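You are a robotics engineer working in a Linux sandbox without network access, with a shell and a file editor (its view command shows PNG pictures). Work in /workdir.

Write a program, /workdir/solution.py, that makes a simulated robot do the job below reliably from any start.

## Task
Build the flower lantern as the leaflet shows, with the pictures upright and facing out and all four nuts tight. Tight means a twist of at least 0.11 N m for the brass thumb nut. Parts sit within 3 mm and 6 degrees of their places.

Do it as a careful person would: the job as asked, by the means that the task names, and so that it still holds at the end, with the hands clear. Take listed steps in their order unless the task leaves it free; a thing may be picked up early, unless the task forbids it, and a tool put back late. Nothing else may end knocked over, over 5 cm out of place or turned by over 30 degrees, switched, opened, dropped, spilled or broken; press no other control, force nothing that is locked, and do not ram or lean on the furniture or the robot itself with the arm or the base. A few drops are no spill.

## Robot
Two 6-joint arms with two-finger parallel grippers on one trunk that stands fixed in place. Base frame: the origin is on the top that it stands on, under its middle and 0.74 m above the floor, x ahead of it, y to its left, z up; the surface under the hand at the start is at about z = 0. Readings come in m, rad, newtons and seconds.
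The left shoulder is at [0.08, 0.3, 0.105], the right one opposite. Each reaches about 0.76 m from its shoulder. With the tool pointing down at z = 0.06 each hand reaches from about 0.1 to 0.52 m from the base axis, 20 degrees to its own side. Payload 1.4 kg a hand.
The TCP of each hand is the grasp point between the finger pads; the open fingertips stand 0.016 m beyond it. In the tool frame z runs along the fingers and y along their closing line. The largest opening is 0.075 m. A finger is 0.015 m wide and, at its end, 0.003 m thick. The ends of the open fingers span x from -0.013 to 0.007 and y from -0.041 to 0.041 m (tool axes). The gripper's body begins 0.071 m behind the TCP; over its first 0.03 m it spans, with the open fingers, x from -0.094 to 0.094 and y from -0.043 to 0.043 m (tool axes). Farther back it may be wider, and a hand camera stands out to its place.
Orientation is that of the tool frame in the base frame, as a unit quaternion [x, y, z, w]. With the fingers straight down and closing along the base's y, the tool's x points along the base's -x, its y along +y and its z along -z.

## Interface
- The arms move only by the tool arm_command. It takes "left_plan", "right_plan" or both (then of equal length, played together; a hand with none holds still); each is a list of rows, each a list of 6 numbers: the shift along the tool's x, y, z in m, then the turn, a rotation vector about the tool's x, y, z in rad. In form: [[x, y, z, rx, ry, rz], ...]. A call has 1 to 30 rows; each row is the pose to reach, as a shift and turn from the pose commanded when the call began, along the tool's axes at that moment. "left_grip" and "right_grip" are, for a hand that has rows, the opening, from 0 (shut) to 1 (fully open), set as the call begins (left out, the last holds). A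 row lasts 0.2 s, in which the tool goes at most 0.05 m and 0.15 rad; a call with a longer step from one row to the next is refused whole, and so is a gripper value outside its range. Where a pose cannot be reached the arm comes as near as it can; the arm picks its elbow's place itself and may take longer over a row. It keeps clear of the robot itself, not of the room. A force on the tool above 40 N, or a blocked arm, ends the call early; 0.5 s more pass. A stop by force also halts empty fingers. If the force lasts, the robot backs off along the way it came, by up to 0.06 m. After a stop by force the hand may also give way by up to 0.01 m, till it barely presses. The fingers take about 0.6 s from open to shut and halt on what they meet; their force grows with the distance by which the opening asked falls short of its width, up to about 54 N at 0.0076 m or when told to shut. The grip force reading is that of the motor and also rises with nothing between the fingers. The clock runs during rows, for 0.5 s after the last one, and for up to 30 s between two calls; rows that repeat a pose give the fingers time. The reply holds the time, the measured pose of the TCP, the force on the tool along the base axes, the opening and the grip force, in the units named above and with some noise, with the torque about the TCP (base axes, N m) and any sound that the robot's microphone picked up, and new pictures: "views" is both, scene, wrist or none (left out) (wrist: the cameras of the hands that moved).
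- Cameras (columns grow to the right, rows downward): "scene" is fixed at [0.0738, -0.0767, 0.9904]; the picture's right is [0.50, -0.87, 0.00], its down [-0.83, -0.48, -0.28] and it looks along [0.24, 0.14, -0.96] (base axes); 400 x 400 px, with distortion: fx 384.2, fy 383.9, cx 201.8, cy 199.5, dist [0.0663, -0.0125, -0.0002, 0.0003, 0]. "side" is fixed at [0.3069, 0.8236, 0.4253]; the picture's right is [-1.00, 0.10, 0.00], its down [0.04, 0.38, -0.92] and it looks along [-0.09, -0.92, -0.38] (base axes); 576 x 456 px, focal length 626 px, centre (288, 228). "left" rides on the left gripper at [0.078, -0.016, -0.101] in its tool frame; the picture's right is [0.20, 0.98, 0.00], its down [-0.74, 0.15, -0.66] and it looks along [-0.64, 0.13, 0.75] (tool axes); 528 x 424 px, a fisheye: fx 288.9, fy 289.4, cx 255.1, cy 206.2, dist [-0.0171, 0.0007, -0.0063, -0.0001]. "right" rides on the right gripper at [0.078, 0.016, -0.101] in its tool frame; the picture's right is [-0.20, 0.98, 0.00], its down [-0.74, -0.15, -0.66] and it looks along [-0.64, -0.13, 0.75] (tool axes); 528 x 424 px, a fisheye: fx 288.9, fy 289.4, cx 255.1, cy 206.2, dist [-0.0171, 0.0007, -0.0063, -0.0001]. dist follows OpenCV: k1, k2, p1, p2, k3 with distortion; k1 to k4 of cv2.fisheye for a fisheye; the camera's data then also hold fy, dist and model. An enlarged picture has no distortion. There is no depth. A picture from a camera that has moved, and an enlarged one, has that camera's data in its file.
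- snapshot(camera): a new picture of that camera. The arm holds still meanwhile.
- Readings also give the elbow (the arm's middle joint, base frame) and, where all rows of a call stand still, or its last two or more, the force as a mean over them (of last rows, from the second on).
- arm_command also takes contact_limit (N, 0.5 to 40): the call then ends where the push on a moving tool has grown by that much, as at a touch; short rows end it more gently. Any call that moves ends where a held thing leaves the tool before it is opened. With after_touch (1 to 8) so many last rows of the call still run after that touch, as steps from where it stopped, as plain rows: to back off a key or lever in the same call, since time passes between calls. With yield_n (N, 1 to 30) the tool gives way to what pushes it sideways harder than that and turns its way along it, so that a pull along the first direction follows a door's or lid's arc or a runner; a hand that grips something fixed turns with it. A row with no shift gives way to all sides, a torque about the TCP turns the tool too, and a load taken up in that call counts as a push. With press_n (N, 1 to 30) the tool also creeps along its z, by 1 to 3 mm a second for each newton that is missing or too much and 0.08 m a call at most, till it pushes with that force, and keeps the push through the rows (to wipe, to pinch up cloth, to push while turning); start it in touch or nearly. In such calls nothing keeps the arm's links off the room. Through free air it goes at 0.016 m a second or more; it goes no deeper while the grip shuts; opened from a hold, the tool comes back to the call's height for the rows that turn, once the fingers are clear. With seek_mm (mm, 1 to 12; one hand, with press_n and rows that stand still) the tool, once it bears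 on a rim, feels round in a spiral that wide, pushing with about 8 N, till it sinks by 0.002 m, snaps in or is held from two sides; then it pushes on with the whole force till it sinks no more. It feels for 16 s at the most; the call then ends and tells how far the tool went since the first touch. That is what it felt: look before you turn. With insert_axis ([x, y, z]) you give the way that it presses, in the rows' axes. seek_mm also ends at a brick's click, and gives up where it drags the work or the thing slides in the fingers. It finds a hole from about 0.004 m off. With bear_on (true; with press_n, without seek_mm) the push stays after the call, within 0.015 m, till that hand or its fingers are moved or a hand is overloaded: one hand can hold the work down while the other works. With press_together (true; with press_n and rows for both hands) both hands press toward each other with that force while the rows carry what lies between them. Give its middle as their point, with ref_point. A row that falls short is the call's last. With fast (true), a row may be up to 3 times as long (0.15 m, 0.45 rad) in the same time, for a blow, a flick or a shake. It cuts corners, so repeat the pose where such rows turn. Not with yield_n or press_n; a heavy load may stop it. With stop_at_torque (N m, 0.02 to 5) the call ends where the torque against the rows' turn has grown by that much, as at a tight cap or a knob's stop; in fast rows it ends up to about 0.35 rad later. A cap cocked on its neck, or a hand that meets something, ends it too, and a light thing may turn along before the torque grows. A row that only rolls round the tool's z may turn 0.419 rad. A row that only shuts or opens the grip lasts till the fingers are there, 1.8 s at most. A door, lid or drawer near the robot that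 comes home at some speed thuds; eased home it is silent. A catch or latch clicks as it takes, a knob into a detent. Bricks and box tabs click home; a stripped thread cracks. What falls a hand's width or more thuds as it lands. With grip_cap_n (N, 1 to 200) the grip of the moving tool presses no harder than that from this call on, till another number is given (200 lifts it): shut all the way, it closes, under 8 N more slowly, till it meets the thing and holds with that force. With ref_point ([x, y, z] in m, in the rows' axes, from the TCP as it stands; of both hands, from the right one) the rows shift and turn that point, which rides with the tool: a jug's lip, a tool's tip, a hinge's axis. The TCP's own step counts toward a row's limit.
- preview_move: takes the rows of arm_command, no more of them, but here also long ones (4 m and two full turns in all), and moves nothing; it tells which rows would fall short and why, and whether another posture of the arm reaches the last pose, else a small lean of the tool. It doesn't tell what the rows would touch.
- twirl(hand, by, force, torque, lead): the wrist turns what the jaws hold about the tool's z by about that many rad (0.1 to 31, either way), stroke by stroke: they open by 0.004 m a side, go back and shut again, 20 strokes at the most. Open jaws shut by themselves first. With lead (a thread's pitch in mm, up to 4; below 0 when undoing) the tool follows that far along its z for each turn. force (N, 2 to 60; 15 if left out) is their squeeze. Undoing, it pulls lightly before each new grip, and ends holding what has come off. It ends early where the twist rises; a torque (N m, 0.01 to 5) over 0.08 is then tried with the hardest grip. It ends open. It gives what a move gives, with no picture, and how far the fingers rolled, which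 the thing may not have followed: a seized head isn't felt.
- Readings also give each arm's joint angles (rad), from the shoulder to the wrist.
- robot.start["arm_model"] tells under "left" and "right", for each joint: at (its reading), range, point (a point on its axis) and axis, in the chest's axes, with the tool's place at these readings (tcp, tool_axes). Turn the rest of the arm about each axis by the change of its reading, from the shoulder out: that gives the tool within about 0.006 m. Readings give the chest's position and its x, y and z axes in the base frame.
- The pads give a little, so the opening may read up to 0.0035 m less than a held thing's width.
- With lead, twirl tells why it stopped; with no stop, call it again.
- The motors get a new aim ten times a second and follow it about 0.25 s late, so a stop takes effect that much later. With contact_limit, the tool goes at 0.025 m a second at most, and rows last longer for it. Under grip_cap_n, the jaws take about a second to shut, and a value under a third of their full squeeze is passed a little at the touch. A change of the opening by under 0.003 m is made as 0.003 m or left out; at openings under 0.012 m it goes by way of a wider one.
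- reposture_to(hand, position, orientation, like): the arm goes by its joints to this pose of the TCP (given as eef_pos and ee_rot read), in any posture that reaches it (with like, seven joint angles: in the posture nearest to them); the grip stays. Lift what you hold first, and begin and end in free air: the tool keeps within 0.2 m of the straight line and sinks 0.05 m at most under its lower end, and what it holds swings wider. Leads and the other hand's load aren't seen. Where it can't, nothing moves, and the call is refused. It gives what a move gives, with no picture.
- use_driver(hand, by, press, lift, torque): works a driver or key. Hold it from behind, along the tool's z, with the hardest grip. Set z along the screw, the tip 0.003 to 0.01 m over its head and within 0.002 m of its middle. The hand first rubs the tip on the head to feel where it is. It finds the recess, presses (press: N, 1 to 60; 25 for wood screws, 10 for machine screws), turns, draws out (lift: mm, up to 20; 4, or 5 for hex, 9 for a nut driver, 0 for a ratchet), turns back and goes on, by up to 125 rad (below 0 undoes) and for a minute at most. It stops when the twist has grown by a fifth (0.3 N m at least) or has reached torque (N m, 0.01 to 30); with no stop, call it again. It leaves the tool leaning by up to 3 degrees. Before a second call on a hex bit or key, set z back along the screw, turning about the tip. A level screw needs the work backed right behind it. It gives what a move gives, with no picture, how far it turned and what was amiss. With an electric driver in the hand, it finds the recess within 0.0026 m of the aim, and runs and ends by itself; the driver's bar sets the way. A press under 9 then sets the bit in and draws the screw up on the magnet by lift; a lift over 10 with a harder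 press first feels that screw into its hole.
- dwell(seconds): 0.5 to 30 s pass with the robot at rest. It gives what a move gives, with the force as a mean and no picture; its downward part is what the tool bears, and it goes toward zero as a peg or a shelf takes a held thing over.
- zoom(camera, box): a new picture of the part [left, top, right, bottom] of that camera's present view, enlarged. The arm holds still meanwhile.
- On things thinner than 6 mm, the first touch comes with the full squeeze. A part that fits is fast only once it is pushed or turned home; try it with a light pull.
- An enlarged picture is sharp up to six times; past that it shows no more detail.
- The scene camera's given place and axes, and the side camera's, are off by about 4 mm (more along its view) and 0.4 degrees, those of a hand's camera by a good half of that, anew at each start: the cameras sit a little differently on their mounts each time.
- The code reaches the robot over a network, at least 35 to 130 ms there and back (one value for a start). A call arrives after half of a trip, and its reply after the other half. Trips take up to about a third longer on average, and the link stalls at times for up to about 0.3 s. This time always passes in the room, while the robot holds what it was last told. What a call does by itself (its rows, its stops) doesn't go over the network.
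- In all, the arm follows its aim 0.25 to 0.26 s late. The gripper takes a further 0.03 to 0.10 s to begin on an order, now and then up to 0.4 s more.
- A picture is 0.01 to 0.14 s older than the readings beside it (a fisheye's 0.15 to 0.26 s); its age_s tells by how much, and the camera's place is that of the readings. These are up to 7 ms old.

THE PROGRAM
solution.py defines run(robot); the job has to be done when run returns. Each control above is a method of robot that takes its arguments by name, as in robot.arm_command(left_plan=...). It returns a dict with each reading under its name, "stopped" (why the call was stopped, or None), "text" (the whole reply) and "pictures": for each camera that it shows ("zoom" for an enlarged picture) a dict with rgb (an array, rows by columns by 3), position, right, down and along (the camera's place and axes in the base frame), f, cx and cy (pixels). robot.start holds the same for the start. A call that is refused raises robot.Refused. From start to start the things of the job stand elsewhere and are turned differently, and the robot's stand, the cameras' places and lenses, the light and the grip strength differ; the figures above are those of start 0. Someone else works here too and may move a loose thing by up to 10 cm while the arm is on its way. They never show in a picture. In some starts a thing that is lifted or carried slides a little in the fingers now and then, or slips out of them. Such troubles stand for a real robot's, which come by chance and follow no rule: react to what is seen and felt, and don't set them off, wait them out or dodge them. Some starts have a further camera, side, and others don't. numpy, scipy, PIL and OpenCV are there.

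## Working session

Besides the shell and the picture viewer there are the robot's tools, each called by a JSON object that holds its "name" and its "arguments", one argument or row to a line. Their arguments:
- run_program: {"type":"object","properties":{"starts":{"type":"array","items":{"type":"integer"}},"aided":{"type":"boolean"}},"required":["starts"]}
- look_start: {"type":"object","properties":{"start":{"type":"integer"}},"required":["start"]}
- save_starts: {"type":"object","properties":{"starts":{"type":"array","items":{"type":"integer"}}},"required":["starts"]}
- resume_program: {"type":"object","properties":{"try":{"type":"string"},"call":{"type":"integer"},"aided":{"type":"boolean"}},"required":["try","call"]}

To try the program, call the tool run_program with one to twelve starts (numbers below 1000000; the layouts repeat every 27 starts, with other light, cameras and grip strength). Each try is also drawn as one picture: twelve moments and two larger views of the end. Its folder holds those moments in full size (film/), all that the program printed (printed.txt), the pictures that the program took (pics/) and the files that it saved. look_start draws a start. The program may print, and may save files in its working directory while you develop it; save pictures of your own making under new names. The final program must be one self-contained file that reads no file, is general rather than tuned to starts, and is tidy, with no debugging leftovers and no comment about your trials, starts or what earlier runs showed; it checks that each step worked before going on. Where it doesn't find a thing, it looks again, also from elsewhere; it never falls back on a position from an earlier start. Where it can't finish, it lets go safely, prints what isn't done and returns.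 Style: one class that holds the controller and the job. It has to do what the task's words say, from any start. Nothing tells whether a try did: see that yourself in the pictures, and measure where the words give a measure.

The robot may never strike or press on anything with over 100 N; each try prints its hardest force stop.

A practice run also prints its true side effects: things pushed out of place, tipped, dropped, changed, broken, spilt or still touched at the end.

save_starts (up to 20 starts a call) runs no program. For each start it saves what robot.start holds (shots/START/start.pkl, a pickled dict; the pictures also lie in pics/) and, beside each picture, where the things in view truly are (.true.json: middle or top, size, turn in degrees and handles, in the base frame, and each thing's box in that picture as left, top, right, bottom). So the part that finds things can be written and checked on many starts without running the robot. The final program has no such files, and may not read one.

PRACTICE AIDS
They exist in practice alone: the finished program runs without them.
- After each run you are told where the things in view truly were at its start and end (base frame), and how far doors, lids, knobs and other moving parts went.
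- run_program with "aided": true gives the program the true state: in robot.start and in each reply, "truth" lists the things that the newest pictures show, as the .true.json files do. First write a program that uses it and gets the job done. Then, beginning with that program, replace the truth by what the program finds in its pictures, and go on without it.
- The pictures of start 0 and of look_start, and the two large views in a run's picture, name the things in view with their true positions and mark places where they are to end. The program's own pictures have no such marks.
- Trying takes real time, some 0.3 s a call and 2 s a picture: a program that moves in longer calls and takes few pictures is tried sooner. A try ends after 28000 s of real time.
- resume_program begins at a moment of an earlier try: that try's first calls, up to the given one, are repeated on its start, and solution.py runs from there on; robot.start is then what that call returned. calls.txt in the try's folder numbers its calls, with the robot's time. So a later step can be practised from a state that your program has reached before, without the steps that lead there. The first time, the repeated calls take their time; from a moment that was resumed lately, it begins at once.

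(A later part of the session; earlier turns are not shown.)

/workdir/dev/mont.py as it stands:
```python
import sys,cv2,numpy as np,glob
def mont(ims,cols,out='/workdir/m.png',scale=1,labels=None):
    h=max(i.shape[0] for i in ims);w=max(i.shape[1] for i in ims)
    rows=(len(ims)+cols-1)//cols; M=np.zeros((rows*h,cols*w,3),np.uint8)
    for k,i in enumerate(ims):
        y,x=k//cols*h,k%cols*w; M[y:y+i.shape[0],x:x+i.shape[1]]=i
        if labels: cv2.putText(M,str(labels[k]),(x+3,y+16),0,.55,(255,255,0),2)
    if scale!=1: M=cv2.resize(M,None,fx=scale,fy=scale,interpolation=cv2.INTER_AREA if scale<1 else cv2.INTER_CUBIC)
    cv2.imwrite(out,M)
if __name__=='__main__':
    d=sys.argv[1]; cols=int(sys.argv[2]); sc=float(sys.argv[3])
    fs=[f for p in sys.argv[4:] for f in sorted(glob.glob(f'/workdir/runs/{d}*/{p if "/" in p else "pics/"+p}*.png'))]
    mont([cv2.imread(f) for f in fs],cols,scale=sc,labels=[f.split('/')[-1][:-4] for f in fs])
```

```bash
cd /workdir/dev && cat p6_find.py p7_top.py
```

```text
    # ------------------------------------------------------------------ finding the mat and the parts

    def place_mat(self, views):
        """Puts the mat where green ends along the most of its outline. Returns the share of the outline that is seen."""
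        step, best = 0.004, 0.0
        cells = np.stack(np.meshgrid(np.arange(-0.1, 0.9, step), np.arange(-1, 1, step), [MAT_TOP], indexing="ij"), -1)[:, :, 0]
        green = np.max([self.paint(view, self.is_green(view.rgb), cells) for view in views], axis=0)
        offsets = np.moveaxis(np.mgrid[-90:91, -90:91], 0, -1) * step
        for yaw in np.arange(-30, 30.1, 0.5) * DEG:
            outside = (abs(offsets @ turn(Z * yaw)[:2, :2]) - MAT_HALF).max(-1) / 0.012
            kernel = -outside * np.exp(-outside ** 2)
            score = cv2.filter2D(green, -1, kernel / kernel[kernel > 0].sum(), borderType=cv2.BORDER_CONSTANT)
            if score.max() > best:
                best, self.mat = score.max(), pose(cells.reshape(-1, 3)[score.argmax()], Z * yaw)
        return best

    def paint(self, view, mask, points):
        """A mask's values where a view shows some points; zero outside the picture."""
        return self.sample(np.pad(mask.astype(np.float32), 1), self.project(view, points) + 1)

    def find_mat(self):
        """Clears both hands away and finds the mat, in pictures from before and after that."""
        def picture(camera):
            return self.make_view(camera, self.robot.snapshot(camera=camera)["pictures"][camera])

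        fixed, riding = [self.make_view("scene", self.robot.start["pictures"]["scene"])], []
        for arm in self.arms.values():
            self.rise(arm)
            riding.append(picture(arm.name))
            self.follow(arm, [PARKED])
        fixed.append(picture("scene"))
        if self.place_mat(fixed) < 0.4 and self.place_mat(fixed + riding) < 0.25:
            raise Trouble("the mat is not in sight")

    def keep(self, view, green):
        """Keeps a picture for the search, its pixels labelled by the material whose colour is the nearest."""
        r, g, b = np.moveaxis(np.log((view.rgb + 4) / (green + 4)), -1, 0)
        tints = np.dstack([r - g, g - b, (r + g + b) / 20])[:, :, None]
        view.labels = np.argmin(((tints - np.array(list(TINTS.values()), np.float32)) ** 2).sum(-1), -1).astype(np.int8)
        view.open = np.ones(view.labels.shape, bool)
        self.mask(view, view.hand + self.blockers(*self.placed() * (self.base.state == "lost")))
        self.views.append(view)

    def mask(self, view, blockers):
        """Marks the pixels of a kept picture that some solids account for."""
        pixels = (np.mgrid[:132, :132].T.reshape(-1, 2) + 0.5) * view.size / 132 - 0.5
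        covered = self.hidden(view.pose[:3, 3], place(view.pose, self.rays(view, pixels)),
                              [(at, planes, margin + 1.5 * MM) for at, planes, margin in blockers])
        view.open &= cv2.resize(covered.reshape(132, 132).astype(np.uint8), view.size, interpolation=cv2.INTER_NEAREST) == 0

    def votes(self, view, materials, points, among=True):
        """For some points: whether a kept picture shows them in the colour of some materials, and whether at all."""
        coloured = np.isin(view.labels, [list(TINTS).index(material) for material in materials])
        return np.array([self.paint(view, mask & among, points) for mask in (coloured, view.labels >= 0)])

    def candidates(self, kind, signs):
        """The poses at which a kind's shape fits the space that has its colour in the kept pictures, the best first."""
        step, low, high, found = 0.004, TABLE_SPOTS.min(0), TABLE_SPOTS.max(0), []
        cells = place(self.mat, np.moveaxis(np.mgrid[low[0]:high[0]:step, low[1]:high[1]:step, :1], 0, -1)[:, :, 0])
        cells[..., 2] = self.floor(cells)
        offsets = np.moveaxis(np.mgrid[-24:25, -24:25, :1], 0, -1).reshape(-1, 3) * step
        for sign in signs:
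            rests = spin(2, np.arange(0, sign.period, 6) * DEG) @ sign.rest
            scores = np.zeros((len(rests), *cells.shape[:2]))
            for height, material in sign.layers.items():
                hits, seen = sum(self.votes(view, [material], cells + Z * height, view.open) for view in self.views)
                share = (hits - 0.3 * seen) / (seen + 1) / len(sign.layers)
                for rest, score in zip(rests, scores):
                    local = np.c_[place(inverse(rest), offsets + Z * height), np.ones(len(offsets))].T
                    outside = np.min([(planes @ local).max(0) for planes in SHAPES[kind].solids], axis=0).reshape(49, 49)
                    inner, ring = outside < step / 2, (outside > step) & (outside < 3.5 * step)
                    score += cv2.filter2D(share, -1, inner / inner.sum(), borderType=cv2.BORDER_CONSTANT)
                    score -= 0.7 * cv2.filter2D(np.maximum(share, 0), -1, ring / ring.sum(), borderType=cv2.BORDER_CONSTANT)
            best = scores.max(0)
            found += [(best[i, j], pose(cells[i, j], Z * yaw_of(self.mat)) @ rests[scores[:, i, j].argmax()])
                      for i, j in np.argwhere((best == ndimage.maximum_filter(best, 9)) & (best > sign.least))]
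        return [at for _, at in sorted(found, key=lambda entry: -entry[0])]

    def tally(self, thing, view, materials, points):
        """How many of some points of a thing a kept picture shows in the colour of some materials, and how many at all."""
        points = place(thing.pose, points)
        covered = self.hidden(view.pose[:3, 3], points, self.blockers(thing) + view.hand)
        return self.votes(view, materials, points)[:, 0] @ ~covered

    def best_views(self, thing):
        """Up to four kept pictures that show much of a thing in its colour."""
        points, materials = SHAPES[thing.kind].dots, SIGNS[thing.kind][0].layers.values()
        hits, seen = np.array([self.tally(thing, view, materials, points[::len(points) // 200 + 1]) for view in self.views]).T
        sizes = hits * (hits > 0.4 * seen) / [np.linalg.norm((view.pose - thing.pose)[:3, 3]) for view in self.views]
        return [self.views[i] for i in np.argsort(-sizes)[:4] if sizes[i] > 0.25 * sizes.max()]

    def put(self, thing, at):
        """Notes a thing's pose; the lantern's parts ride on its base."""
        thing.pose = at
        for part in self.placed() if thing is self.base else []:
            part.pose = at @ part.on_base

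    def confirm(self, thing, guesses):
        """Whether colours and edges in at least two kept pictures bear out one of some guesses, which lie close together."""
        before = thing.pose
        self.put(thing, guesses[0][1])
        views = self.best_views(thing)
        if len(views) > 1 and self.relocate(thing, views, guesses) and len(self.best_views(thing)) > 1 and all(
                np.linalg.norm((other.pose - thing.pose)[:3, 3]) > 0.015 for other in self.loose(thing.kind)):
            return True
        self.put(thing, before)
        return False

    def holder(self, kind, at):
        """Notes a stand, a peg or the rails, unless they are known."""
        if all(thing.kind != kind or np.linalg.norm((thing.pose - at)[:3, 3]) > 0.03 for thing in self.things):
            self.things.append(Record(kind=kind, shape=SHAPES[kind], pose=at, state="fixed"))

    def face_panel(self, panel):
        """Turns a panel's pose round if its picture is on the other face. Returns whether the kept pictures tell."""
        face, front = self.rng.uniform([-0.03, 0, 0.02], [0.03, 0, 0.085], (300, 3)), 0.0
        for view in self.views:
            flowers, seen = self.tally(panel, view, ["brass", "red", "blue"], face)
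            facing = unit(place(panel.pose, Z * PANEL_H / 2) - view.pose[:3, 3]) @ panel.pose[:3, 1]
            front += (flowers - 0.015 * seen) * np.sign(facing) * (abs(facing) > 0.45)
        return front > 10 or front < -10 and self.relocate(panel, self.best_views(panel), self.guesses("panel", panel.pose @ spin(2, np.pi)))

    def adopt(self, thing):
        """Notes a thing that has been found on the table, with what it stands in or lies on."""
        thing.state, thing.seat = "loose", None
        for view in self.views:
            self.mask(view, [(thing.pose, planes, 0.5 * MM) for planes in thing.shape.solids])
        if thing.kind == "post" and tilt_of(thing.pose) < 30 * DEG:
            self.holder("peg", thing.pose)
        if thing.kind == "frame" and all(other.kind != "rails" for other in self.things):
            rails = [at for at in self.candidates("rails", [RAILS]) if np.linalg.norm((at - thing.pose)[:2, 3]) < 0.12]
            if rails:
                self.holder("rails", rails[0])

    def detect(self, kind):
        """Looks for the lost things of a kind in the kept pictures: where they were being put, and on the table."""
        if len(self.views) < 2 or not self.lost(kind):
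            return
        for thing in self.lost(kind):
            if thing.seat is not None and self.base.state != "lost":
                seated = self.base.pose @ pose(Z * HANDLING[kind].rest) @ thing.seat
                if self.confirm(thing, [(SHAPES[kind], seated, spread([0.5 * MM, 0.5 * MM, 2 * MM], DEG))]):
                    thing.state, thing.on_base = "placed", inverse(self.base.pose) @ thing.pose
        places = self.candidates(kind, SIGNS[kind])[:len(self.lost(kind)) + 4]
        if kind == "base" and self.placed():
            last = yaw_of(self.base.pose)
            places = [pose(at[:3, 3], Z * (last + wrap(yaw_of(at) - last, np.pi / 2))) for at in [self.base.pose] + places]
        for at in places:
            for thing in self.lost(kind)[:1]:
                if self.confirm(thing, self.guesses(kind, at)) and (kind != "panel" or self.face_panel(thing)):
                    self.adopt(thing)

    def lost(self, kind=None):
        return [thing for thing in self.things if thing.state == "lost" and kind in (None, thing.kind)]

    def survey(self):
        """Looks round the table till all lost things are found, first near where they were; the hands stay above them."""
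        spots, beyond = place(self.mat, TABLE_SPOTS), np.maximum(abs(TABLE_SPOTS[:, :2]) - MAT_HALF, 0)
        self.views, self.unseen = [], np.exp(-np.linalg.norm(beyond, axis=1) / 0.1) * (spots[:, 0] > 0)
        if self.working:
            self.rise(self.working)
            self.unseen += 10 * np.exp(-(KDTree([thing.pose[:2, 3] for thing in self.lost()]).query(spots[:, :2])[0] / 0.1) ** 2)
        try:
            for _ in range(10):
                if self.lost():
                    self.ceiling = spots + Z * max(thing.shape.corners[:, 2].max() for thing in self.lost())
                    self.explore()
                    for kind in SIGNS:
                        self.detect(kind)
        finally:
            ours = KDTree([thing.pose[:2, 3] for thing in self.things]).query(spots[:, :2])[0] < 0.11
            self.views, self.ceiling = [], spots[(beyond[:, 1] > 0.07) & ~ours] + Z * CLUTTER

    # ------------------------------------------------------------------ the job

    def fasten(self, nut):
        """Screws a nut tight, with the hand that is at work if that does it about as well as the other."""
        axis = (self.base.pose @ nut.seat)[:3, 3] + Z * NUT_START
        strokes = [stroke for arm in self.arms.values() if (stroke := self.plan_stroke(arm, axis))]
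        if not strokes:
            raise Trouble("a nut cannot be turned where it is")
        stroke = max(strokes, key=lambda stroke: stroke.pace * (1.5 if stroke.arm is self.working else 1))
        arm, tool = stroke.arm, stroke.tools[len(stroke.tools) // 2]
        self.call_up(arm)
        if np.linalg.norm((self.tool(arm) - tool)[:3, 3]) > 0.02:
            self.travel(arm, self.above(arm, tool, 0.02), HANDLING["nut"].gape)
        self.screw(arm, nut)

    def put_back(self, arm):
        """Sets the held thing down where it was taken from."""
        thing = arm.held
        self.call_up(arm)
        self.set_down(arm, thing.home)
        thing.state = "lost"

    def advance(self, kind):
        """Takes the next step toward having all parts of a kind in the lantern."""
        if self.lost("base"):
            raise Trouble("the lantern's base is not found")
        for arm in self.arms.values():
            if arm.held:
                plan = arm.held.seat is not None and arm.held.tries < 3 and self.plan_seating_held(arm)
                return self.install(plan) if plan else self.put_back(arm)
        for nut in self.placed("nut"):
            if nut.twist < TWIST_ENOUGH:
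                return self.fasten(nut)
        for part in sorted(self.loose(kind), key=lambda thing: thing.pose[0, 3]):
            if kind == "nut" and tilt_of(part.pose) > 30 * DEG:
                plan = self.plan_tipping(part)
                if plan:
                    return self.set_aside(plan)
                continue
            plan = self.plan_seating(part)
            if not self.steered and (not plan or plan.cost > dict(panel=2.9 if self.placed("panel") else 9, nut=4.3).get(kind, 9)):
                steering = self.plan_steering(part)
                if steering:
                    self.steered = True
                    return self.steer(steering)
            if plan:
                self.steered = False
                return self.install(plan)
        raise Trouble(f"no {kind} can be brought to its place")

    def undone(self):
        """The kinds of parts that are not all in place yet, or not tight, in the leaflet's order."""
        return [kind for kind in HANDLING
                if sum(kind != "nut" or part.twist >= TWIST_ENOUGH for part in self.placed(kind)) < COUNTS[kind]]

    def make_safe(self, trouble):
        """After a failed step: lets go of what has not been lifted, takes the hand clear, and notes what is lost."""
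        arm = self.working
        if arm and arm.held and not (arm.held.state == "held" and self.holds(arm)):
            thing = arm.held
            thing.pose = self.held_pose(arm) if thing.state == "held" else thing.pose
            (self.base if thing.state == "placed" else thing).state = "lost"
            self.release(arm, rise=False)
        elif arm and not arm.held and arm.width < 2 * NUT:
            self.grip(arm, 2 * NUT + ROOM)
        if trouble.lost:
            trouble.lost.state = "lost"
        if arm:
            self.rise(arm)

    def build(self):
        """Goes through the leaflet's steps; after one that fails, it goes on from what is then seen."""
        self.find_mat()
        attempts = collections.Counter()
        while self.undone():
            stage = sum(1 + (part.twist >= TWIST_ENOUGH) for part in self.placed())
            attempts[stage] += 1
            if attempts[stage] > ATTEMPTS:
                raise Trouble("the same step keeps failing")
            try:
                if self.lost():
                    self.survey()
                for kind in self.undone()[:1]:
                    self.advance(kind)
            except Trouble as trouble:
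                print("Trying again:", trouble)
                self.make_safe(trouble)

    def clear_away(self):
        """Puts back whatever is held and takes both hands away."""
        for arm in sorted(self.arms.values(), key=lambda arm: arm is not self.working):
            try:
                if arm.held:
                    self.put_back(arm)
                self.park(arm)
            except Trouble:
                if arm.held:
                    self.release(arm, rise=False)
                self.rise(arm)

    def run(self):
        try:
            self.build()
        except (Trouble, self.robot.Refused) as trouble:
            print("Giving up:", trouble)
        self.clear_away()
        print("Not done: " + ", ".join(self.undone()) if self.undone() else "The lantern is built.")


def run(robot):
    LanternBuilder(robot).run()
```

```bash
cd /workdir/dev && cat p4_plan.py; cd ../runs; ls -ld --time-style=full-iso 027_*; ls -l --time-style=full-iso 027_start130 | head -20; ls -l --time-style=full-iso ../solution.py; df -h /workdir | tail -1
```

```text
    # ------------------------------------------------------------------ planning

    def loose(self, kind):
        return [thing for thing in self.things if thing.kind == kind and thing.state == "loose"]

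    def placed(self, kind=None):
        return [thing for thing in self.things if thing.state == "placed" and kind in (None, thing.kind)]

    def free_seats(self, kind):
        """Where the missing parts of a kind belong, in the frame of the lantern's base."""
        top = POCKET_FLOOR + POST_H
        first = dict(candle=pose(Z * RECESS_FLOOR), post=pose([SPAN / 2, SPAN / 2, POCKET_FLOOR]),
                     panel=pose([0, -SPAN / 2, PLATE]), frame=pose(Z * top),
                     nut=pose([SPAN / 2, SPAN / 2, top + FRAME_T]), roof=pose(Z * (top + FRAME_T - LIP_H)))[kind]
        return np.array([seat for seat in spin(2, np.arange(COUNTS[kind]) * np.pi / 2) @ first
                         if all(np.linalg.norm((seat - part.seat)[:3, 3]) > 0.01 for part in self.placed(kind))])

    def free_spots(self, thing):
        """Some places for setting a thing down: the roomiest on the mat, and the one where it is."""
        spots = place(self.mat, MAT_SPOTS[(abs(MAT_SPOTS[:, :2]) < MAT_HALF - 0.025).all(1)])
        room = np.minimum(KDTree(self.obstacles([thing])[:, :2]).query(spots[:, :2])[0], 0.07)
        picks = [np.r_[thing.pose[:2, 3], self.floor(thing.pose[:3, 3])]]
        for spot in spots[np.argsort(0.05 * spots[:, 0] - room)][:np.sum(room > 0.03)]:
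            if len(picks) < 20 and np.linalg.norm(spot - picks, axis=1).min() > 0.035:
                picks.append(spot)
        return np.array([pose(spot) for spot in picks])

    @staticmethod
    def above(arm, tools, height, lean=2.0):
        """Poses over some others, the fingertips straight up, the hand leaning outward as the wrist needs it."""
        tips = tools[..., :3, 3] + tools[..., :3, 2] * FINGER_END
        outward = unit((tips - FOOT * [1, arm.side, 1]) * [1, 1, 0])
        leans = Rotation.from_rotvec(np.cross(outward, Z).reshape(-1, 3) * lean * height).as_matrix()
        raised = tools.copy()
        raised[..., :3, :3] = leans.reshape(*tips.shape, 3) @ tools[..., :3, :3]
        raised[..., :3, 3] = tips + Z * height - raised[..., :3, 2] * FINGER_END
        return raised

    def reachable(self, arm, tools):
        """The first of some poses that an arm reaches with ease, or else the one that it reaches best."""
        return tools[np.argmax(np.minimum(self.slack(self.aim(arm, np.array(tools))), 0.02))]

    def strain(self, arm, tools, rise=0.0, drop=0.0):
        """A cost for coming down to poses, empty or with a part: low where the joints are well within their ranges."""
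        q = self.aim(arm, np.array([tools, self.above(arm, pose(Z * drop) @ tools, rise)]))
        slack = self.slack(q).min(0)
        return np.where(slack > 0.025, 0.06 / (abs(slack) + 0.02) + 0.25 * abs(q[0, ..., 5]) + 0.4 * (not arm.anchors), np.inf)

    def crowding(self, arm, tool, top, cloud, width):
        """A cost for how near an open hand comes to things between two poses."""
        room = self.hand_clearance(arm, np.r_[[tool], line(tool, top, 0.012)], cloud, width)
        return max(0.0, 0.006 / room - 0.75) if room > 0.002 else np.inf

    def plan(self, thing, starts, ends, drop, grasps, costs, start_costs=0.0, end_costs=0.0):
        """The best way to bring a thing from one of some like poses to one of some others; or None."""
        how, options = HANDLING[thing.kind], []
        for arm in self.arms.values():
            take = self.strain(arm, starts @ grasps[:, None], how.rise) + start_costs
            give = self.strain(arm, ends @ grasps[:, None], drop=drop) + end_costs
            total = costs[:, None, None] + take[:, :, None] + give[:, None]
            options += [(total[g, s, e], arm.name, g, s, e) for g, s, e in np.argwhere(np.isfinite(total))]
        cloud, best = self.obstacles([thing]), None

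        @functools.lru_cache(maxsize=None)
        def crowding(name, g, index, giving):
            arm, tool = self.arms[name], (ends if giving else starts)[index] @ grasps[g]
            if giving:
                return self.crowding(arm, tool, pose(Z * drop) @ tool, cloud, how.width + ROOM)
            return self.crowding(arm, tool, self.above(arm, tool, how.rise), cloud, how.gape)

        for cost, name, g, s, e in sorted(options):
            if best and cost >= best.cost:
                break
            for index, giving in ((s, False), (e, True)):
                cost += crowding(name, g, index, giving) if np.isfinite(cost) else 0
            if cost < (best.cost if best else np.inf):
                best = Record(cost=cost, thing=thing, arm=self.arms[name], grasp=grasps[g], start=starts[s], end=ends[e])
        return best

    def plan_upright(self, thing, goals, drop):
        """The best way to bring a thing that stands upright to one of some poses; or None."""
        how = HANDLING[thing.kind]
        ends = (goals[:, None] @ how.turns).reshape(-1, 4, 4)
        starts = thing.pose @ how.turns
        plan = self.plan(thing, starts, ends, drop, how.grasps, how.costs)
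        if thing.kind == "nut" and (not plan or plan.cost > 3.5):
            askew = [pose(Z * (NUT_MIDDLE + MM), X * angle * DEG) @ pose(-Z * NUT_MIDDLE) for angle in (0, 7, -7, 14, -14)]
            plan = self.plan(thing, np.concatenate([starts @ tilt for tilt in askew]), ends, drop, how.grasps, how.costs,
                             np.repeat([0, 0.7, 0.7, 1.6, 1.6], len(starts)))
        return plan

    def plan_seating(self, thing):
        return self.plan_upright(thing, self.base.pose @ self.free_seats(thing.kind), HANDLING[thing.kind].drop)

    def plan_seating_held(self, arm):
        """The best seat for the part that a hand holds, as it now lies in the fingers; or None."""
        how, cloud = HANDLING[arm.held.kind], self.obstacles()
        ends = (self.base.pose @ self.free_seats(arm.held.kind)[:, None] @ how.turns).reshape(-1, 4, 4)
        tools = ends @ inverse(arm.in_hand)
        costs = self.strain(arm, tools, drop=how.drop - 0.004)
        for i in np.flatnonzero(np.isfinite(costs)):
            costs[i] += self.crowding(arm, tools[i], pose(Z * how.drop) @ tools[i], cloud, how.width + ROOM)
        return Record(cost=costs.min(), thing=arm.held, arm=arm, end=ends[costs.argmin()]) if np.isfinite(costs.min()) else None

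    def plan_tipping(self, nut):
        """The best way to tip a nut a quarter turn toward upright, or else to lay it where that can be done; or None.

        The hand leans one way as it takes the nut and the other way as it lets go; the nut falls the last degrees.
        """
        def grasps(tilt, leans):
            return inverse(resting("nut", tilt)) @ np.array([
                grasp((0.0025 * (lean < -20), 0), heading * DEG, lean * DEG, 0.002) for heading, lean in leans])

        how, cloud = HANDLING["nut"], self.obstacles([nut])
        tipping, plain = [(0, -32), (180, 47)], list(itertools.product((0, 180), range(-20, 35, 10)))
        tilt = np.pi if tilt_of(nut.pose) > 135 * DEG else np.pi / 2
        floor = pose([*place(nut.pose, Z * NUT_MIDDLE)[:2], self.floor(nut.pose[:3, 3])])
        headings = how.turns if tilt == np.pi else spin(2, [np.arctan2(nut.pose[1, 2], nut.pose[0, 2])])
        starts, spots = floor @ headings @ resting("nut", tilt), (self.free_spots(nut)[:, None] @ how.turns).reshape(-1, 4, 4)
        next_time = np.full(len(spots), np.inf)
        for arm, held in itertools.product(self.arms.values(), grasps(np.pi / 2, tipping)):
            tools = spots @ resting("nut", np.pi / 2) @ held
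            costs = self.strain(arm, tools, how.rise)
            for i in np.flatnonzero(costs < np.minimum(next_time, 2)):
                if self.clearance([(gripper_shape(arm.side, 40), tools[i:i + 1])], cloud, floor=False) > 0.012:
                    next_time[i] = costs[i]
        return (self.plan(nut, starts, pose(Z * 0.002) @ spots @ resting("nut", tilt - 79 * DEG), 0.03, grasps(tilt, tipping),
                          np.zeros(2), end_costs=next_time if tilt == np.pi else 0.0)
                or self.plan(nut, starts, spots @ resting("nut", tilt), 0.03, grasps(tilt, plain), np.zeros(len(plain)),
                             end_costs=next_time))

    def plan_steering(self, part):
        """How best to move the lantern, by a part of it, so that it suits the next part; or None.

        For a panel it is turned till its empty sides can be reached; from any other part it is drawn away.
        """
        middle, turning = self.base.pose[:3, 3], part.kind == "panel"
        shifts = np.array(list(itertools.product(*[np.arange(-12, 13) * 0.005] * 2, [0])))
        cloud = place(inverse(self.base.pose), self.obstacles([self.base, *self.placed()]))[:, :2]
        room = KDTree(cloud).query(shifts[:, :2], p=2 if turning else np.inf)[0] - BASE * (0.71 if turning else 0.5)
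        centres = place(level(self.base.pose), shifts)
        room = np.minimum(room, (MAT_HALF - 0.07 - abs(place(inverse(self.mat), centres)[:, :2])).min(1))
        others = np.array([thing.pose[:3, 3] for thing in (self.loose("nut") if turning else []) + [part]])
        apart = np.minimum(np.linalg.norm(centres[:, None] - others, axis=2), 0.15).min(1)
        centre = centres[np.argmax(np.minimum(room, 0.008) + 0.3 * apart - 0.04 * np.linalg.norm(shifts, axis=1) - 0.03 * centres[:, 0])]
        half = 20 * turning
        bases = pose(centre) @ spin(2, np.arange(-half, half + 1) * 10 * DEG) @ pose(-middle) @ self.base.pose
        costs = 0.02 * abs(np.arange(-half, half + 1))
        if turning:
            how = HANDLING["panel"]
            tools = bases[:, None, None] @ self.free_seats("panel")[:, None] @ how.grasps
            seating = np.min([(self.strain(arm, tools, drop=how.drop) + self.strain(arm, part.pose @ how.grasps, how.rise)
                               + how.costs).min(2) for arm in self.arms.values()], axis=0)
            costs = costs + np.minimum(seating, seating.min() + 4).sum(1)
        best = None
        for handle, arm in itertools.product(self.placed("frame") or self.placed("panel") or self.placed("post"), self.arms.values()):
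            how, cloud = HANDLING[handle.kind], self.obstacles([handle])
            grasps = (how.turns[:, None] @ how.grasps).reshape(-1, 4, 4)
            strain = self.strain(arm, bases[:, None] @ handle.on_base @ grasps, how.rise)
            strain[half] = np.maximum(strain[half], self.strain(arm, handle.pose @ grasps, how.rise))
            worst = np.r_[np.maximum.accumulate(strain[half::-1])[:0:-1], np.maximum.accumulate(strain[half:])]
            total = costs[:, None] + 0.4 * (worst + np.tile(how.costs, len(how.turns))) + 1.5 * (not arm.anchors)
            for g in np.argsort(total.min(0)):
                end, tool = np.argmin(total[:, g]), handle.pose @ grasps[g]
                if total[end, g] >= (best.cost if best else np.inf):
                    break
                cost = total[end, g] + self.crowding(arm, tool, self.above(arm, tool, how.rise), cloud, how.gape)
                if cost < (best.cost if best else np.inf):
                    best = Record(cost=cost, thing=handle, arm=arm, grasp=grasps[g], start=handle.pose,
                                  bases=bases[np.linspace(half, end, abs(end - half) + 1).round().astype(int)])
        return best

    def plan_stroke(self, arm, axis):
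        """The clockwise turn of the tool round a nut on its rod that runs it down the fastest; or None.

        Its rows are spaced so that no joint moves fast enough to take the fingers off the nut's axis.
        """
        radial, best = axis - FOOT * [1, arm.side, 1], None
        headings = np.arctan2(radial[1], radial[0]) + np.arange(120, -121, -2.5) * DEG
        for lean in range(0, 34, 3):
            tools = pose(axis) @ spin(2, headings) @ grasp((0, 0), 0, lean * DEG, 0.0045)
            q = self.aim(arm, tools)
            lengths = (abs(np.gradient(q, axis=0)) / STROKE_STEPS).max(1)
            runs, count = ndimage.label((self.slack(q) > 0.035) & (lengths < 0.3))
            for inside in (np.flatnonzero(runs == run + 1) for run in range(count)):
                angle, reached = headings[inside[0]] - headings[inside[-1]], np.cumsum(lengths[inside])
                pace = angle / (reached[-1] + 6)
                if angle > 60 * DEG and (not best or pace > best.pace):
                    rows = np.searchsorted(reached, np.linspace(reached[0], reached[-1], int(reached[-1]) + 2))
                    best = Record(arm=arm, pace=pace, angle=angle, tools=tools[inside[rows]])
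        return best
drwxr-xr-x 5 agent agent 4096 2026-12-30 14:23:58.322006481 +0000 027_start108
drwxr-xr-x 5 agent agent 4096 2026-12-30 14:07:48.038050056 +0000 027_start110
drwxr-xr-x 5 agent agent 4096 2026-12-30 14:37:51.021969086 +0000 027_start116
drwxr-xr-x 5 agent agent 4096 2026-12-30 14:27:26.845997117 +0000 027_start118
drwxr-xr-x 5 agent agent 4096 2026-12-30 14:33:21.841981174 +0000 027_start128
drwxr-xr-x 5 agent agent 4096 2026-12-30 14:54:19.469924696 +0000 027_start130
total 404100
-rw-r--r-- 1 agent agent   33023 1970-01-01 00:00:00.000000000 +0000 calls.txt
drwxr-xr-x 2 agent agent   12288 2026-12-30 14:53:38.105926553 +0000 dbg
drwxr-xr-x 2 agent agent    4096 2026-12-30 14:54:19.217924707 +0000 film
-rw-r--r-- 1 agent agent 1110340 1970-01-01 00:00:00.000000000 +0000 film.png
-rw-r--r-- 1 agent agent  134612 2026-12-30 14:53:39.613926485 +0000 log.txt
drwxr-xr-x 2 agent agent   36864 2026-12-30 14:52:40.748973520 +0000 pics
-rw-r--r-- 1 agent agent    1378 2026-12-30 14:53:39.613926485 +0000 printed.txt
-rw-r--r-- 1 agent agent  117527 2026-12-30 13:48:43.654332494 +0000 solution.py
-rw-r--r-- 1 agent agent 5791699 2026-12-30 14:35:03.481976610 +0000 state1021.pkl
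-rw-r--r-- 1 agent agent 5791701 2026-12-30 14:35:38.645975031 +0000 state1027.pkl
-rw-r--r-- 1 agent agent 5791701 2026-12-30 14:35:58.341990950 +0000 state1034.pkl
-rw-r--r-- 1 agent agent 5791699 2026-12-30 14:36:16.837973315 +0000 state1041.pkl
-rw-r--r-- 1 agent agent 5791698 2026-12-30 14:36:35.941972457 +0000 state1048.pkl
-rw-r--r-- 1 agent agent 5779701 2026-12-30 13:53:03.346089786 +0000 state112.pkl
-rw-r--r-- 1 agent agent 5791799 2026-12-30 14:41:55.989958084 +0000 state1136.pkl
-rw-r--r-- 1 agent agent 5791972 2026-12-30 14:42:32.817956431 +0000 state1155.pkl
-rw-r--r-- 1 agent agent 5792377 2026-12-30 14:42:42.181956010 +0000 state1162.pkl
-rw-r--r-- 1 agent agent 5792379 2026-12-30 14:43:05.773954950 +0000 state1184.pkl
-rw-r--r-- 1 agent agent 5792377 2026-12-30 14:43:15.054007952 +0000 state1191.pkl
-rw-r--r-- 1 agent agent 117527 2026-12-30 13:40:52.038303398 +0000 ../solution.py
/dev/vda        252G  6.8G   75G   9% /
```

```bash
cd /workdir/runs; grep -E "TROUBLE|CRASH|FOUND|RELOCATED|SURVEYED|==|END|explored" 027_start110/log.txt | cut -c1-170 | head -75
```

```text
[31 40s 51r] explored right 7
[31 40s 52r] FOUND base[ 360   67    9]t0 T[-5.   1.9 -0.5] tilt 0.0/0
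[31 40s 53r] FOUND post[ 264  177    9]t0 T[-4.9  2.1 -0.1] tilt 0.0/0
[31 40s 54r] FOUND post[ 392  177    9]t0 T[-5.2  1.7  0.1] tilt 0.0/0
[31 40s 54r] FOUND post[ 456  177    9]t0 T[-5.3  1.9 -0.1] tilt 0.0/0
[31 40s 55r] FOUND post[ 328  177    9]t0 T[-5.   1.8  0. ] tilt 0.0/0
[31 40s 58r] FOUND panel[ 392  276    9]t0 T[-5.8  1.5  0.3] tilt 3.0/3
[31 40s 61r] FOUND panel[ 456  277    9]t0 T[-5.9  1.9  0.4] tilt 3.0/3
[31 40s 62r] FOUND panel[ 328  277    9]t0 T[-5.5  1.7  0.5] tilt 3.1/3
[31 40s 65r] FOUND panel[ 264  277    9]t0 T[-5.7  1.8  0.3] tilt 3.0/3
[31 40s 67r] FOUND frame[ 420 -108   18]t0 T[-5.   2.1 -0.2] tilt 0.1/0
[31 40s 70r] FOUND candle[ 388 -212    9]t0 T[-4.7  2.3 -0.3] tilt 0.0/0
[31 40s 74r] FOUND roof[ 252 -165    9]t0 T[-5.1  2.  -0.1] tilt 0.2/0
[31 40s 78r] FOUND nut[308 -58   9]t0 T[-5.   2.1  0. ] tilt 0.0/0
[31 40s 81r] FOUND nut[ 495   14    9]t0 T[-5.3  1.8 -0. ] tilt 0.0/0
[31 40s 83r] FOUND nut[256 -58   9]t0 T[-4.9  2.3  0. ] tilt 0.0/0
[31 40s 84r] FOUND nut[ 303 -287   14]t180 T[-4.9  1.6  0. ] tilt 180.0/180
[31 40s 84r] SURVEYED lost: []
[31 40s 85r] == INSTALL candle right at [ 388.35 -211.76    9.17] lean 20 cost 0.6
[34 57s 98r] RELOCATED True candle[ 388 -212    9]t0 T[-5.   1.9 -0.1] tilt 0.0/0
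[61 83s 149r] == INSTALL post right at [ 264.12  177.15    8.94] lean 25 cost 1.1
[64 87s 155r] RELOCATED True post[ 264  177    9]t0 T[-5.   1.9 -0.1] tilt 0.0/0
[98 120s 219r] == INSTALL post left at [ 328.03  176.85    9.02] lean 20 cost 1.8
[123 161s 264r] RELOCATED True post[ 328  177    9]t0 T[-5.2  2.1  0. ] tilt 0.0/0
[157 194s 351r] == INSTALL post left at [ 391.81  176.67    9.05] lean 25 cost 1.2
[160 198s 355r] RELOCATED True post[ 392  177    9]t0 T[-5.5  1.9  0.1] tilt 0.0/0
[200 236s 437r] == INSTALL post left at [ 455.76  176.94    8.94] lean 30 cost 1.5
[203 239s 441r] RELOCATED True post[ 456  177    9]t0 T[-5.5  1.9  0.1] tilt 0.0/0
[231 267s 509r] == INSTALL panel left at [ 263.83  276.77    8.91] lean 25 cost 1.7
[234 272s 514r] RELOCATED False panel[ 266  278    9]t0 T[-4.4  2.5  0.5] tilt 3.0/5
[234 272s 514r] TROUBLE the panel is not where it was advance:1794 install:1501 take:1313
[239 280s 523r] explored left 1
[242 285s 530r] explored left 2
[242 285s 531r] FOUND panel[ 266  277    9]t0 T[-4.2  2.2  0.2] tilt 3.1/5
[242 285s 531r] SURVEYED lost: []
[242 285s 531r] == INSTALL panel left at [ 266.26  277.22    8.77] lean 20 cost 1.7
[245 288s 536r] RELOCATED True panel[ 266  277    9]t0 T[-4.1  2.4  0.2] tilt 3.1/5
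[271 319s 610r] == INSTALL panel left at [ 327.97  276.78    9.05] lean 25 cost 1.6
[274 324s 616r] RELOCATED False panel[ 341  277    9]t0 T[ 6.3  2.4  0.5] tilt 3.0/5
[274 324s 616r] TROUBLE the panel is not where it was advance:1794 install:1501 take:1313
[279 332s 624r] explored left 1
[282 335s 630r] explored left 2
[282 335s 631r] FOUND panel[ 328  277    9]t0 T[-6.6  2.4  0.2] tilt 3.0/5
[282 335s 631r] SURVEYED lost: []
[282 335s 631r] == INSTALL panel left at [ 327.88  277.37    8.77] lean 25 cost 1.6
[285 340s 636r] RELOCATED False panel[ 341  277    9]t0 T[ 6.4  2.3  0.3] tilt 2.9/5
[285 340s 636r] TROUBLE the panel is not where it was advance:1794 install:1501 take:1313
[290 349s 646r] explored left 1
[293 354s 652r] explored left 2
[293 354s 653r] FOUND panel[ 328  277    9]t0 T[-6.7  2.2  0.2] tilt 3.0/5
[293 354s 653r] SURVEYED lost: []
[293 354s 653r] == INSTALL panel left at [ 327.86  277.28    8.75] lean 25 cost 1.6
[296 358s 658r] RELOCATED True panel[ 341  277    9]t0 T[ 6.6  2.2  0.3] tilt 2.9/5
[325 390s 733r] == STEER panel left at [ 343.33   24.58   31.12] lean 15 cost 3.5 turn -100 [-1.1  11.13]
[340 408s 779r] == INSTALL panel left at [ 391.77  276.48    8.89] lean 25 cost 1.5
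[343 411s 784r] RELOCATED True panel[ 396  277    9]t0 T[-2.5  2.5  0.3] tilt 3.0/6
[372 444s 858r] == INSTALL panel left at [ 455.61  276.93    8.97] lean 20 cost 1.7
[375 449s 864r] RELOCATED False panel[ 460  277    9]t0 T[-2.3  1.7  0.3] tilt 3.0/6
[375 449s 864r] TROUBLE the panel is not where it was advance:1794 install:1501 take:1313
[380 459s 874r] explored left 1
[383 462s 879r] explored left 2
[383 462s 881r] FOUND panel[ 455  277    9]t0 T[-7.2  2.4  0.4] tilt 3.0/6
[383 462s 881r] SURVEYED lost: []
[383 462s 881r] == INSTALL panel left at [ 455.34  277.35    8.96] lean 20 cost 1.7
[386 468s 887r] RELOCATED False panel[ 460  277    9]t0 T[-2.3  1.7  0.3] tilt 3.0/6
[386 468s 887r] TROUBLE the panel is not where it was advance:1794 install:1501 take:1313
[391 478s 897r] explored left 1
[394 482s 903r] explored left 2
[394 482s 904r] FOUND panel[ 455  277    9]t0 T[-7.2  1.9  0.4] tilt 3.0/6
[394 482s 904r] SURVEYED lost: []
[394 482s 904r] == INSTALL panel left at [ 455.33  276.92    8.95] lean 20 cost 1.7
[397 488s 911r] RELOCATED False panel[ 460  277    9]t0 T[-2.4  1.8  0.3] tilt 3.0/6
[397 488s 911r] TROUBLE the panel is not where it was advance:1794 install:1501 take:1313
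[402 499s 922r] explored left 1
[405 502s 927r] explored left 2
```

```bash
cd /workdir/runs; for s in 108 116 118 128 130; do echo $s; grep -E "RELOCATED" 027_start$s/log.txt | grep panel | cut -c1-120 | head -14; done; cat ../dev/dm.py; cat ../dev/dbg.py; cat ../dev/off.py
```

```text
108
[188 218s 447r] RELOCATED True panel[ 222  325    9]t0 T[ 2.5 -0.1  0.5] tilt 3.1/5
[220 255s 536r] RELOCATED True panel[ 284  326    9]t0 T[-0.5  0.5  0.5] tilt 3.1/5
[253 290s 620r] RELOCATED True panel[ 352  325    9]t0 T[ 3.7  0.4  0.1] tilt 2.9/6
[302 350s 750r] RELOCATED True panel[ 416  325    9]t0 T[ 3.7 -0.2  0.2] tilt 3.0/6
116
[181 212s 418r] RELOCATED True panel[268 -18   9]t0 T[-5.   2.1  0.7] tilt 3.2/4
[224 268s 548r] RELOCATED True panel[345 -19   9]t0 T[ 6.7  2.2  0.3] tilt 3.0/5
[253 304s 633r] RELOCATED True panel[400 -20   9]t0 T[-2.2  2.2  0. ] tilt 2.9/6
[296 356s 760r] RELOCATED True panel[464 -21   9]t0 T[-2.5  1.9  0.3] tilt 2.9/6
118
[195 219s 443r] RELOCATED False panel[274 -27   9]t0 T[ 4.6 -1.7  0.2] tilt 3.1/5
[209 242s 472r] RELOCATED True panel[274 -27   9]t0 T[ 4.6 -2.2  0.6] tilt 2.9/5
[256 300s 606r] RELOCATED True panel[340 -27   9]t0 T[ 5.4 -1.8  0.1] tilt 2.9/6
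[290 338s 686r] RELOCATED True panel[404 -27   9]t0 T[ 5.7 -2.2  0.2] tilt 2.9/6
[332 391s 814r] RELOCATED True panel[468 -27   9]t0 T[ 5.4 -2.3  0.5] tilt 3.0/6
128
[223 243s 512r] RELOCATED True panel[ 275  333    9]t0 T[ 4.1  7.7  0.5] tilt 3.0/5
[260 283s 604r] RELOCATED True panel[ 340  333    9]t0 T[ 5.3  8.5  0.3] tilt 3.0/6
[304 332s 716r] RELOCATED True panel[ 404  333    9]t0 T[ 5.6  7.8  0.2] tilt 3.1/6
[340 371s 798r] RELOCATED True panel[ 468  333    9]t0 T[ 5.6  8.4  0.2] tilt 3.0/6
130
[224 258s 510r] RELOCATED True panel[ 274   61    9]t0 T[  4.7 -14.3   0.5] tilt 3.0/5
[259 301s 597r] RELOCATED False panel[ 336   63    9]t0 T[  1.6 -11.8   0.4] tilt 3.1/5
[270 317s 618r] RELOCATED False panel[ 336   62    9]t0 T[  1.4 -13.2   0.5] tilt 3.0/5
[281 332s 639r] RELOCATED False panel[ 336   62    9]t0 T[  1.5 -13.    0.4] tilt 3.0/5
[295 351s 663r] RELOCATED False panel[ 342   59    9]t0 T[  7.  -15.9   0.3] tilt 3.0/5
[306 364s 680r] RELOCATED False panel[ 341   60    9]t0 T[  7.  -15.2   0.3] tilt 3.0/5
[317 381s 700r] RELOCATED False panel[ 336   65    9]t0 T[ 1.5 -9.8  0.4] tilt 3.0/5
[328 396s 720r] RELOCATED False panel[ 336   63    9]t0 T[  1.4 -12.1   0.5] tilt 3.0/5
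[339 411s 741r] RELOCATED False panel[ 336   62    9]t0 T[  1.5 -13.3   0.4] tilt 3.0/5
[350 427s 761r] RELOCATED False panel[ 336   62    9]t0 T[  1.4 -13.1   0.4] tilt 3.0/5
[361 443s 782r] RELOCATED True panel[ 336   62    9]t0 T[  1.5 -13.2   0.4] tilt 3.0/5
[416 510s 928r] RELOCATED True panel[ 404   61    9]t0 T[  5.5 -14.2   0.2] tilt 3.1/6
[451 546s 1001r] RELOCATED True panel[ 468   61    9]t0 T[  5.8 -13.9   0. ] tilt 2.9/6
import sys,glob,cv2
from mont import mont
d=glob.glob(f'/workdir/runs/{sys.argv[1]}')[0]; cols=int(sys.argv[2]); sc=float(sys.argv[3]); fs=[]
for a in sys.argv[4:]:
    lo,hi=(a.split('-')+[a])[:2]
    for n in range(int(lo),int(hi)+1): fs+=(glob.glob(f'{d}/dbg/{n:04d}.jpg') or sorted(glob.glob(f'{d}/pics/{n:03d}_*.png')))[:1]
mont([cv2.imread(f) for f in fs],cols,scale=sc,labels=[f.split('/')[-1][:-4] for f in fs]); print(len(fs))

# ---- development only: logging
import time as _time, pickle as _pickle, os as _os, traceback as _tb
np.set_printoptions(precision=2, suppress=True, linewidth=200, sign=' ')
class Spy:
    def __init__(s, r): s.r = r; s.start = r.start; s.Refused = r.Refused; s.n = 0; s.last = r.start; s.t0 = _time.time(); s.time = 0; s.alltruth = []
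    def __getattr__(s, name):
        def f(**k):
            s.n += 1; t0 = _time.time(); rep = getattr(s.r, name)(**k); TIMES[name] = TIMES.get(name, 0) + _time.time() - t0
            s.truth = rep.get('truth', []) or getattr(s, 'truth', [])
            if name != 'zoom':
                s.last = rep if 'time_s' in rep else s.last; s.time = rep.get('time_s', s.time)
                if rep.get('stopped'): log('STOPPED', name, rep['stopped'])
                for l in rep['text'].split('\n'):
                    if not l.startswith(('left', 'right', 'chest', 'time_s', 'taken')) and l.strip(): log('   TEXT', l[:260])
            return rep
        return f
SPY = None; TIMES = {}; LOG = open('log.txt', 'w')
def log(*a): print(f'[{SPY.n} {SPY.time:.0f}s {_time.time() - SPY.t0:.0f}r]', *a, file=LOG, flush=True)
def mmdeg(g): return f'{g[:3] * 1e3}mm {g[3:] / DEG}deg'
def draw(B, view, items):
    im = np.clip(view.rgb * 1.2, 0, 255).astype(np.uint8)[..., ::-1].copy()
    for edges, at, bl in items:
        l = B.outline(view, edges, at, bl)
        if not l.shows.any(): continue
        o, c = B.match(view, l, 2.)
        for p, n, ok in zip(l.pixels[l.shows], l.normals[l.shows], (c > .4) & (abs(o) < 1.3)):
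            t = n[::-1] * [1, -1] * 1.5
            cv2.line(im, tuple(((p - t) * 16).astype(int)), tuple(((p + t) * 16).astype(int)), (255, 255, 0) if ok else (0, 0, 255), 1, cv2.LINE_AA, 4)
    return im[::-1, ::-1].copy() if view.camera in HANDS else im
def wrap_method(name, after):
    if not hasattr(LanternBuilder, name): return
    old = getattr(LanternBuilder, name)
    def new(self, *a, **k):
        r = old(self, *a, **k); after(self, r, *a, **k); return r
    setattr(LanternBuilder, name, new)
VERBOSE = 1; SAVE = True
def _fit(B, r, thing, views, at, prior, edges=None, **k):
    if VERBOSE > 1 and (thing.state != 'lost' or r.share > .4): log('   fit', thing.kind, thing.state, mmdeg(gap(at, r.pose)), 'share', round(r.share, 2), r.count)
    if SAVE and thing.state != 'lost':
        for v in views:
            if hasattr(v, 'n'):
                v.items[id(thing)] = (thing.shape.edges if edges is None else edges, r.pose, B.blockers(thing) + v.hand); PENDING[v.n] = (B, v)
PENDING = {}
def flush():
    _os.makedirs('dbg', exist_ok=True)
    for n, (B, v) in PENDING.items(): cv2.imwrite(f'dbg/{n:04d}.jpg', draw(B, v, v.items.values()))
    PENDING.clear()
def _zoom(B, v, *a, **k):
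    flush()
    if v: v.n = SPY.n; v.items = {}
wrap_method('fit', _fit); wrap_method('zoom', _zoom)
def _grid(B, r, view, prior):
    if VERBOSE > 1: log('   grid', view.camera, *((mmdeg(gap(view.pose, r.pose)), round(r.share, 2), 'sd', np.sqrt(np.diag(inverse(r.information + np.eye(6))))[:3] * 1e3) if r else ('none',)))
wrap_method('fit_grid', _grid)
def _anch(old=LanternBuilder.anchor):
    def new(B, arm, view, fit, prior):
        n, eye = arm.anchors, view.pose; old(B, arm, view, fit, prior)
        if view.pose is not eye: log('anchor by edges', arm.name, arm.anchors > n, (B.eye(arm) - eye)[:3, 3] * 1e3)
    LanternBuilder.anchor = new
_anch()
def _cal(B, r, arm):
    sd = np.sqrt(np.diag(arm.cov)); log('calibrated', arm.name, 'foot', mmdeg(arm.error[FOOT_ERROR]), 'off', arm.error[OFFSET] / DEG, 'mount', mmdeg(arm.error[MOUNT]), 'sd', sd[MOUNT][:3] * 1e3, 'lash', arm.error[LASH] / DEG)
wrap_method('calibrate', _cal)
def _settle(B, r, arm, *a, **k):
    if VERBOSE > 2: log('   settled', 'bias', arm.bias * 1e3, 'F', arm.force)
wrap_method('settle', _settle)
def begin(robot):
    global SPY
    SPY = Spy(robot); return LanternBuilder(SPY)
def by_truth(B):
    r = B.robot.snapshot(camera='scene'); t = B.robot.start['truth'] + r['truth']
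    B.things = things_from_truth(B, list({(x['name'], round(x['centre'][0], 2), round(x['centre'][1], 2)): x for x in t}.values())); B.mat = mat_from(B.things); B.base = next(t for t in B.things if t.kind == 'base')
    log(len(B.things), 'things')
def save_state(B):
    flush(); _pickle.dump({k: v for k, v in vars(B).items() if k != 'robot'}, open(f'state{SPY.n}.pkl', 'wb')); log('STATE saved', {k: round(v) for k, v in TIMES.items()}, 'cpu', round(_time.process_time()))
def load_state(robot, path):
    global SPY
    SPY = Spy(robot); B = LanternBuilder.__new__(LanternBuilder); B.robot = SPY; vars(B).update(_pickle.load(open(path, 'rb')))
    SPY.n = int(path.split('state')[-1][:-4])
    if 'left_eef_pos' in robot.start: B.take_readings(robot.start)
    return B
def third_view(B, cam, points):
    p = B.robot.start['pictures'].get(cam) or B.robot.snapshot(camera=cam)['pictures'][cam]
    return B.zoom(B.make_view(cam, p), points)
"offline helpers"
import sys,pickle,glob,numpy as np,cv2,types,time
from mont import mont
np.set_printoptions(precision=2,suppress=True,linewidth=200)
def build(*files):
    m=types.ModuleType('sol'); exec(compile(''.join(open('/workdir/dev/'+f).read() for f in files),'sol','exec'),m.__dict__); return m
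def logpics(run):
    for e in pickle.load(open(glob.glob(f'/workdir/runs/{run}/log.pkl')[0],'rb')):
        if 'pic' in e: yield e,dict(e['pic'],rgb=cv2.imdecode(e['pic']['rgb'],1))
def draw(B,view,items,up=1):
    im=np.clip(view.rgb*1.3,0,255).astype(np.uint8)[...,::-1].copy()
    if up!=1: im=cv2.resize(im,None,fx=up,fy=up,interpolation=cv2.INTER_CUBIC)
    for edges,at,bl in items:
        l=B.outline(view,edges,at,bl)
        if not l.shows.any(): continue
        o,c=B.match(view,l,2.)
        for p,n,ok in zip((l.pixels[l.shows]+.5)*up-.5,l.normals[l.shows],(c>.4)&(abs(o)<1.3)):
            t=n[::-1]*[1,-1]*1.5
            cv2.line(im,tuple(((p-t)*16).astype(int)),tuple(((p+t)*16).astype(int)),(255,255,0) if ok else (0,0,255),1,cv2.LINE_AA,4)
    return im[::-1,::-1].copy() if view.camera in ('left','right') else im
import json,os
PARTS=sorted(f for f in os.listdir('/workdir/dev') if f[0]=='p' and f[1].isdigit() and f[2]=='_')
S=build(*PARTS,'truth.py'); globals().update({k:v for k,v in vars(S).items() if k[0]!='_'})
def truth_of(s): return [t for f in glob.glob(f'/workdir/shots/{s}/pics/*.true.json') for t in json.load(open(f))['things']]
def fake(s):
    d=pickle.load(open(f'/workdir/shots/{s}/start.pkl','rb')); B=S.LanternBuilder(types.SimpleNamespace(start=d))
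    B.things=things_from_truth(B,truth_of(s)); B.mat=mat_from(B.things); B.base=next(t for t in B.things if t.kind=='base'); return B
LAYOUTS=[s for s in range(27) if s!=15]
def state(path):
    B=S.LanternBuilder.__new__(S.LanternBuilder); vars(B).update(pickle.load(open('/workdir/runs/'+path+'.pkl','rb')))
    for t in B.things: t.shape=S.SHAPES.get(t.kind,t.shape)
    return B
def picview(run,n,camera='left'):
    calls=[int(l.split()[0]) for l in open(f'/workdir/runs/{run}/calls.txt') if l.split()[-1]=='zoom']
    fs=sorted(glob.glob(f'/workdir/runs/{run}/pics/*_zoom.png'),key=lambda f:int(f.split('/')[-1].split('_')[0])); f=fs[calls.index(n)+len(fs)-len(calls)]
    j=json.load(open(f[:-4]+'.json')); j['rgb']=cv2.imread(f)[...,::-1]
    return S.LanternBuilder.make_view(camera,j)
```

```bash
cd /workdir/dev; python3 dm.py 027_start110 3 0.9 233-234 273-274 374-375; grep -A3 -B12 "^\[274 .*RELOC" ../runs/027_start110/log.txt | cut -c1-200
```

```text
6
[267 316s 602r]    fit post placed [-0.2  -0.6   0.01]mm [ 0.01 -0.    0.6 ]deg share 0.72 32
[267 316s 602r]    fit post placed [-0.7  -0.38 -0.08]mm [ 0.03 -0.04 -0.5 ]deg share 0.89 246
[267 316s 602r]    REL panel [ 1.33 -0.92  0.1 ]mm [ 0.02  0.11  0.07]deg F [ 1.8 -0.9  2.6]
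[271 319s 610r]    grid left [ 0.65  0.18  0.04]mm [ 0.02  0.03  0.13]deg 1.0 sd [ 0.37  0.38  0.45]
[271 319s 610r]    fit base loose [-0.41 -0.34  0.15]mm [ 0.01 -0.   -0.19]deg share 0.65 156
[271 319s 610r]    fit panel placed [-0.04 -0.1   0.06]mm [ 0.37 -0.21  0.13]deg share 0.96 68
[271 319s 610r]    SEATED panel [-0.11  0.    0.06]mm [-0.06 -0.42  0.13]deg
[271 319s 610r] STATE saved {'arm_command': 402, 'snapshot': 2, 'zoom': 122} cpu 53
[271 319s 610r] == INSTALL panel left at [ 327.97  276.78    9.05] lean 25 cost 1.6
[274 324s 615r]    grid left [ 0.01 -0.14 -0.06]mm [ 0.06  0.02  0.03]deg 1.0 sd [ 0.21  0.23  0.22]
[274 324s 615r]    fit panel loose [ 2.75  0.76  0.11]mm [-0.02 -0.   -0.07]deg share 0.44 434
[274 324s 616r]    fit panel loose [ 12.87   0.69   0.04]mm [-0.02 -0.07 -0.18]deg share 0.44 434
[274 324s 616r] RELOCATED False panel[ 341  277    9]t0 T[ 6.3  2.4  0.5] tilt 3.0/5
[274 324s 616r] TROUBLE the panel is not where it was advance:1794 install:1501 take:1313
[275 327s 617r] STATE saved {'arm_command': 407, 'snapshot': 2, 'zoom': 124} cpu 53
[279 332s 624r]    grid left [ 0.02  0.18  0.02]mm [-0.03 -0.04 -0.  ]deg 1.0 sd [ 0.38  0.31  0.31]
```

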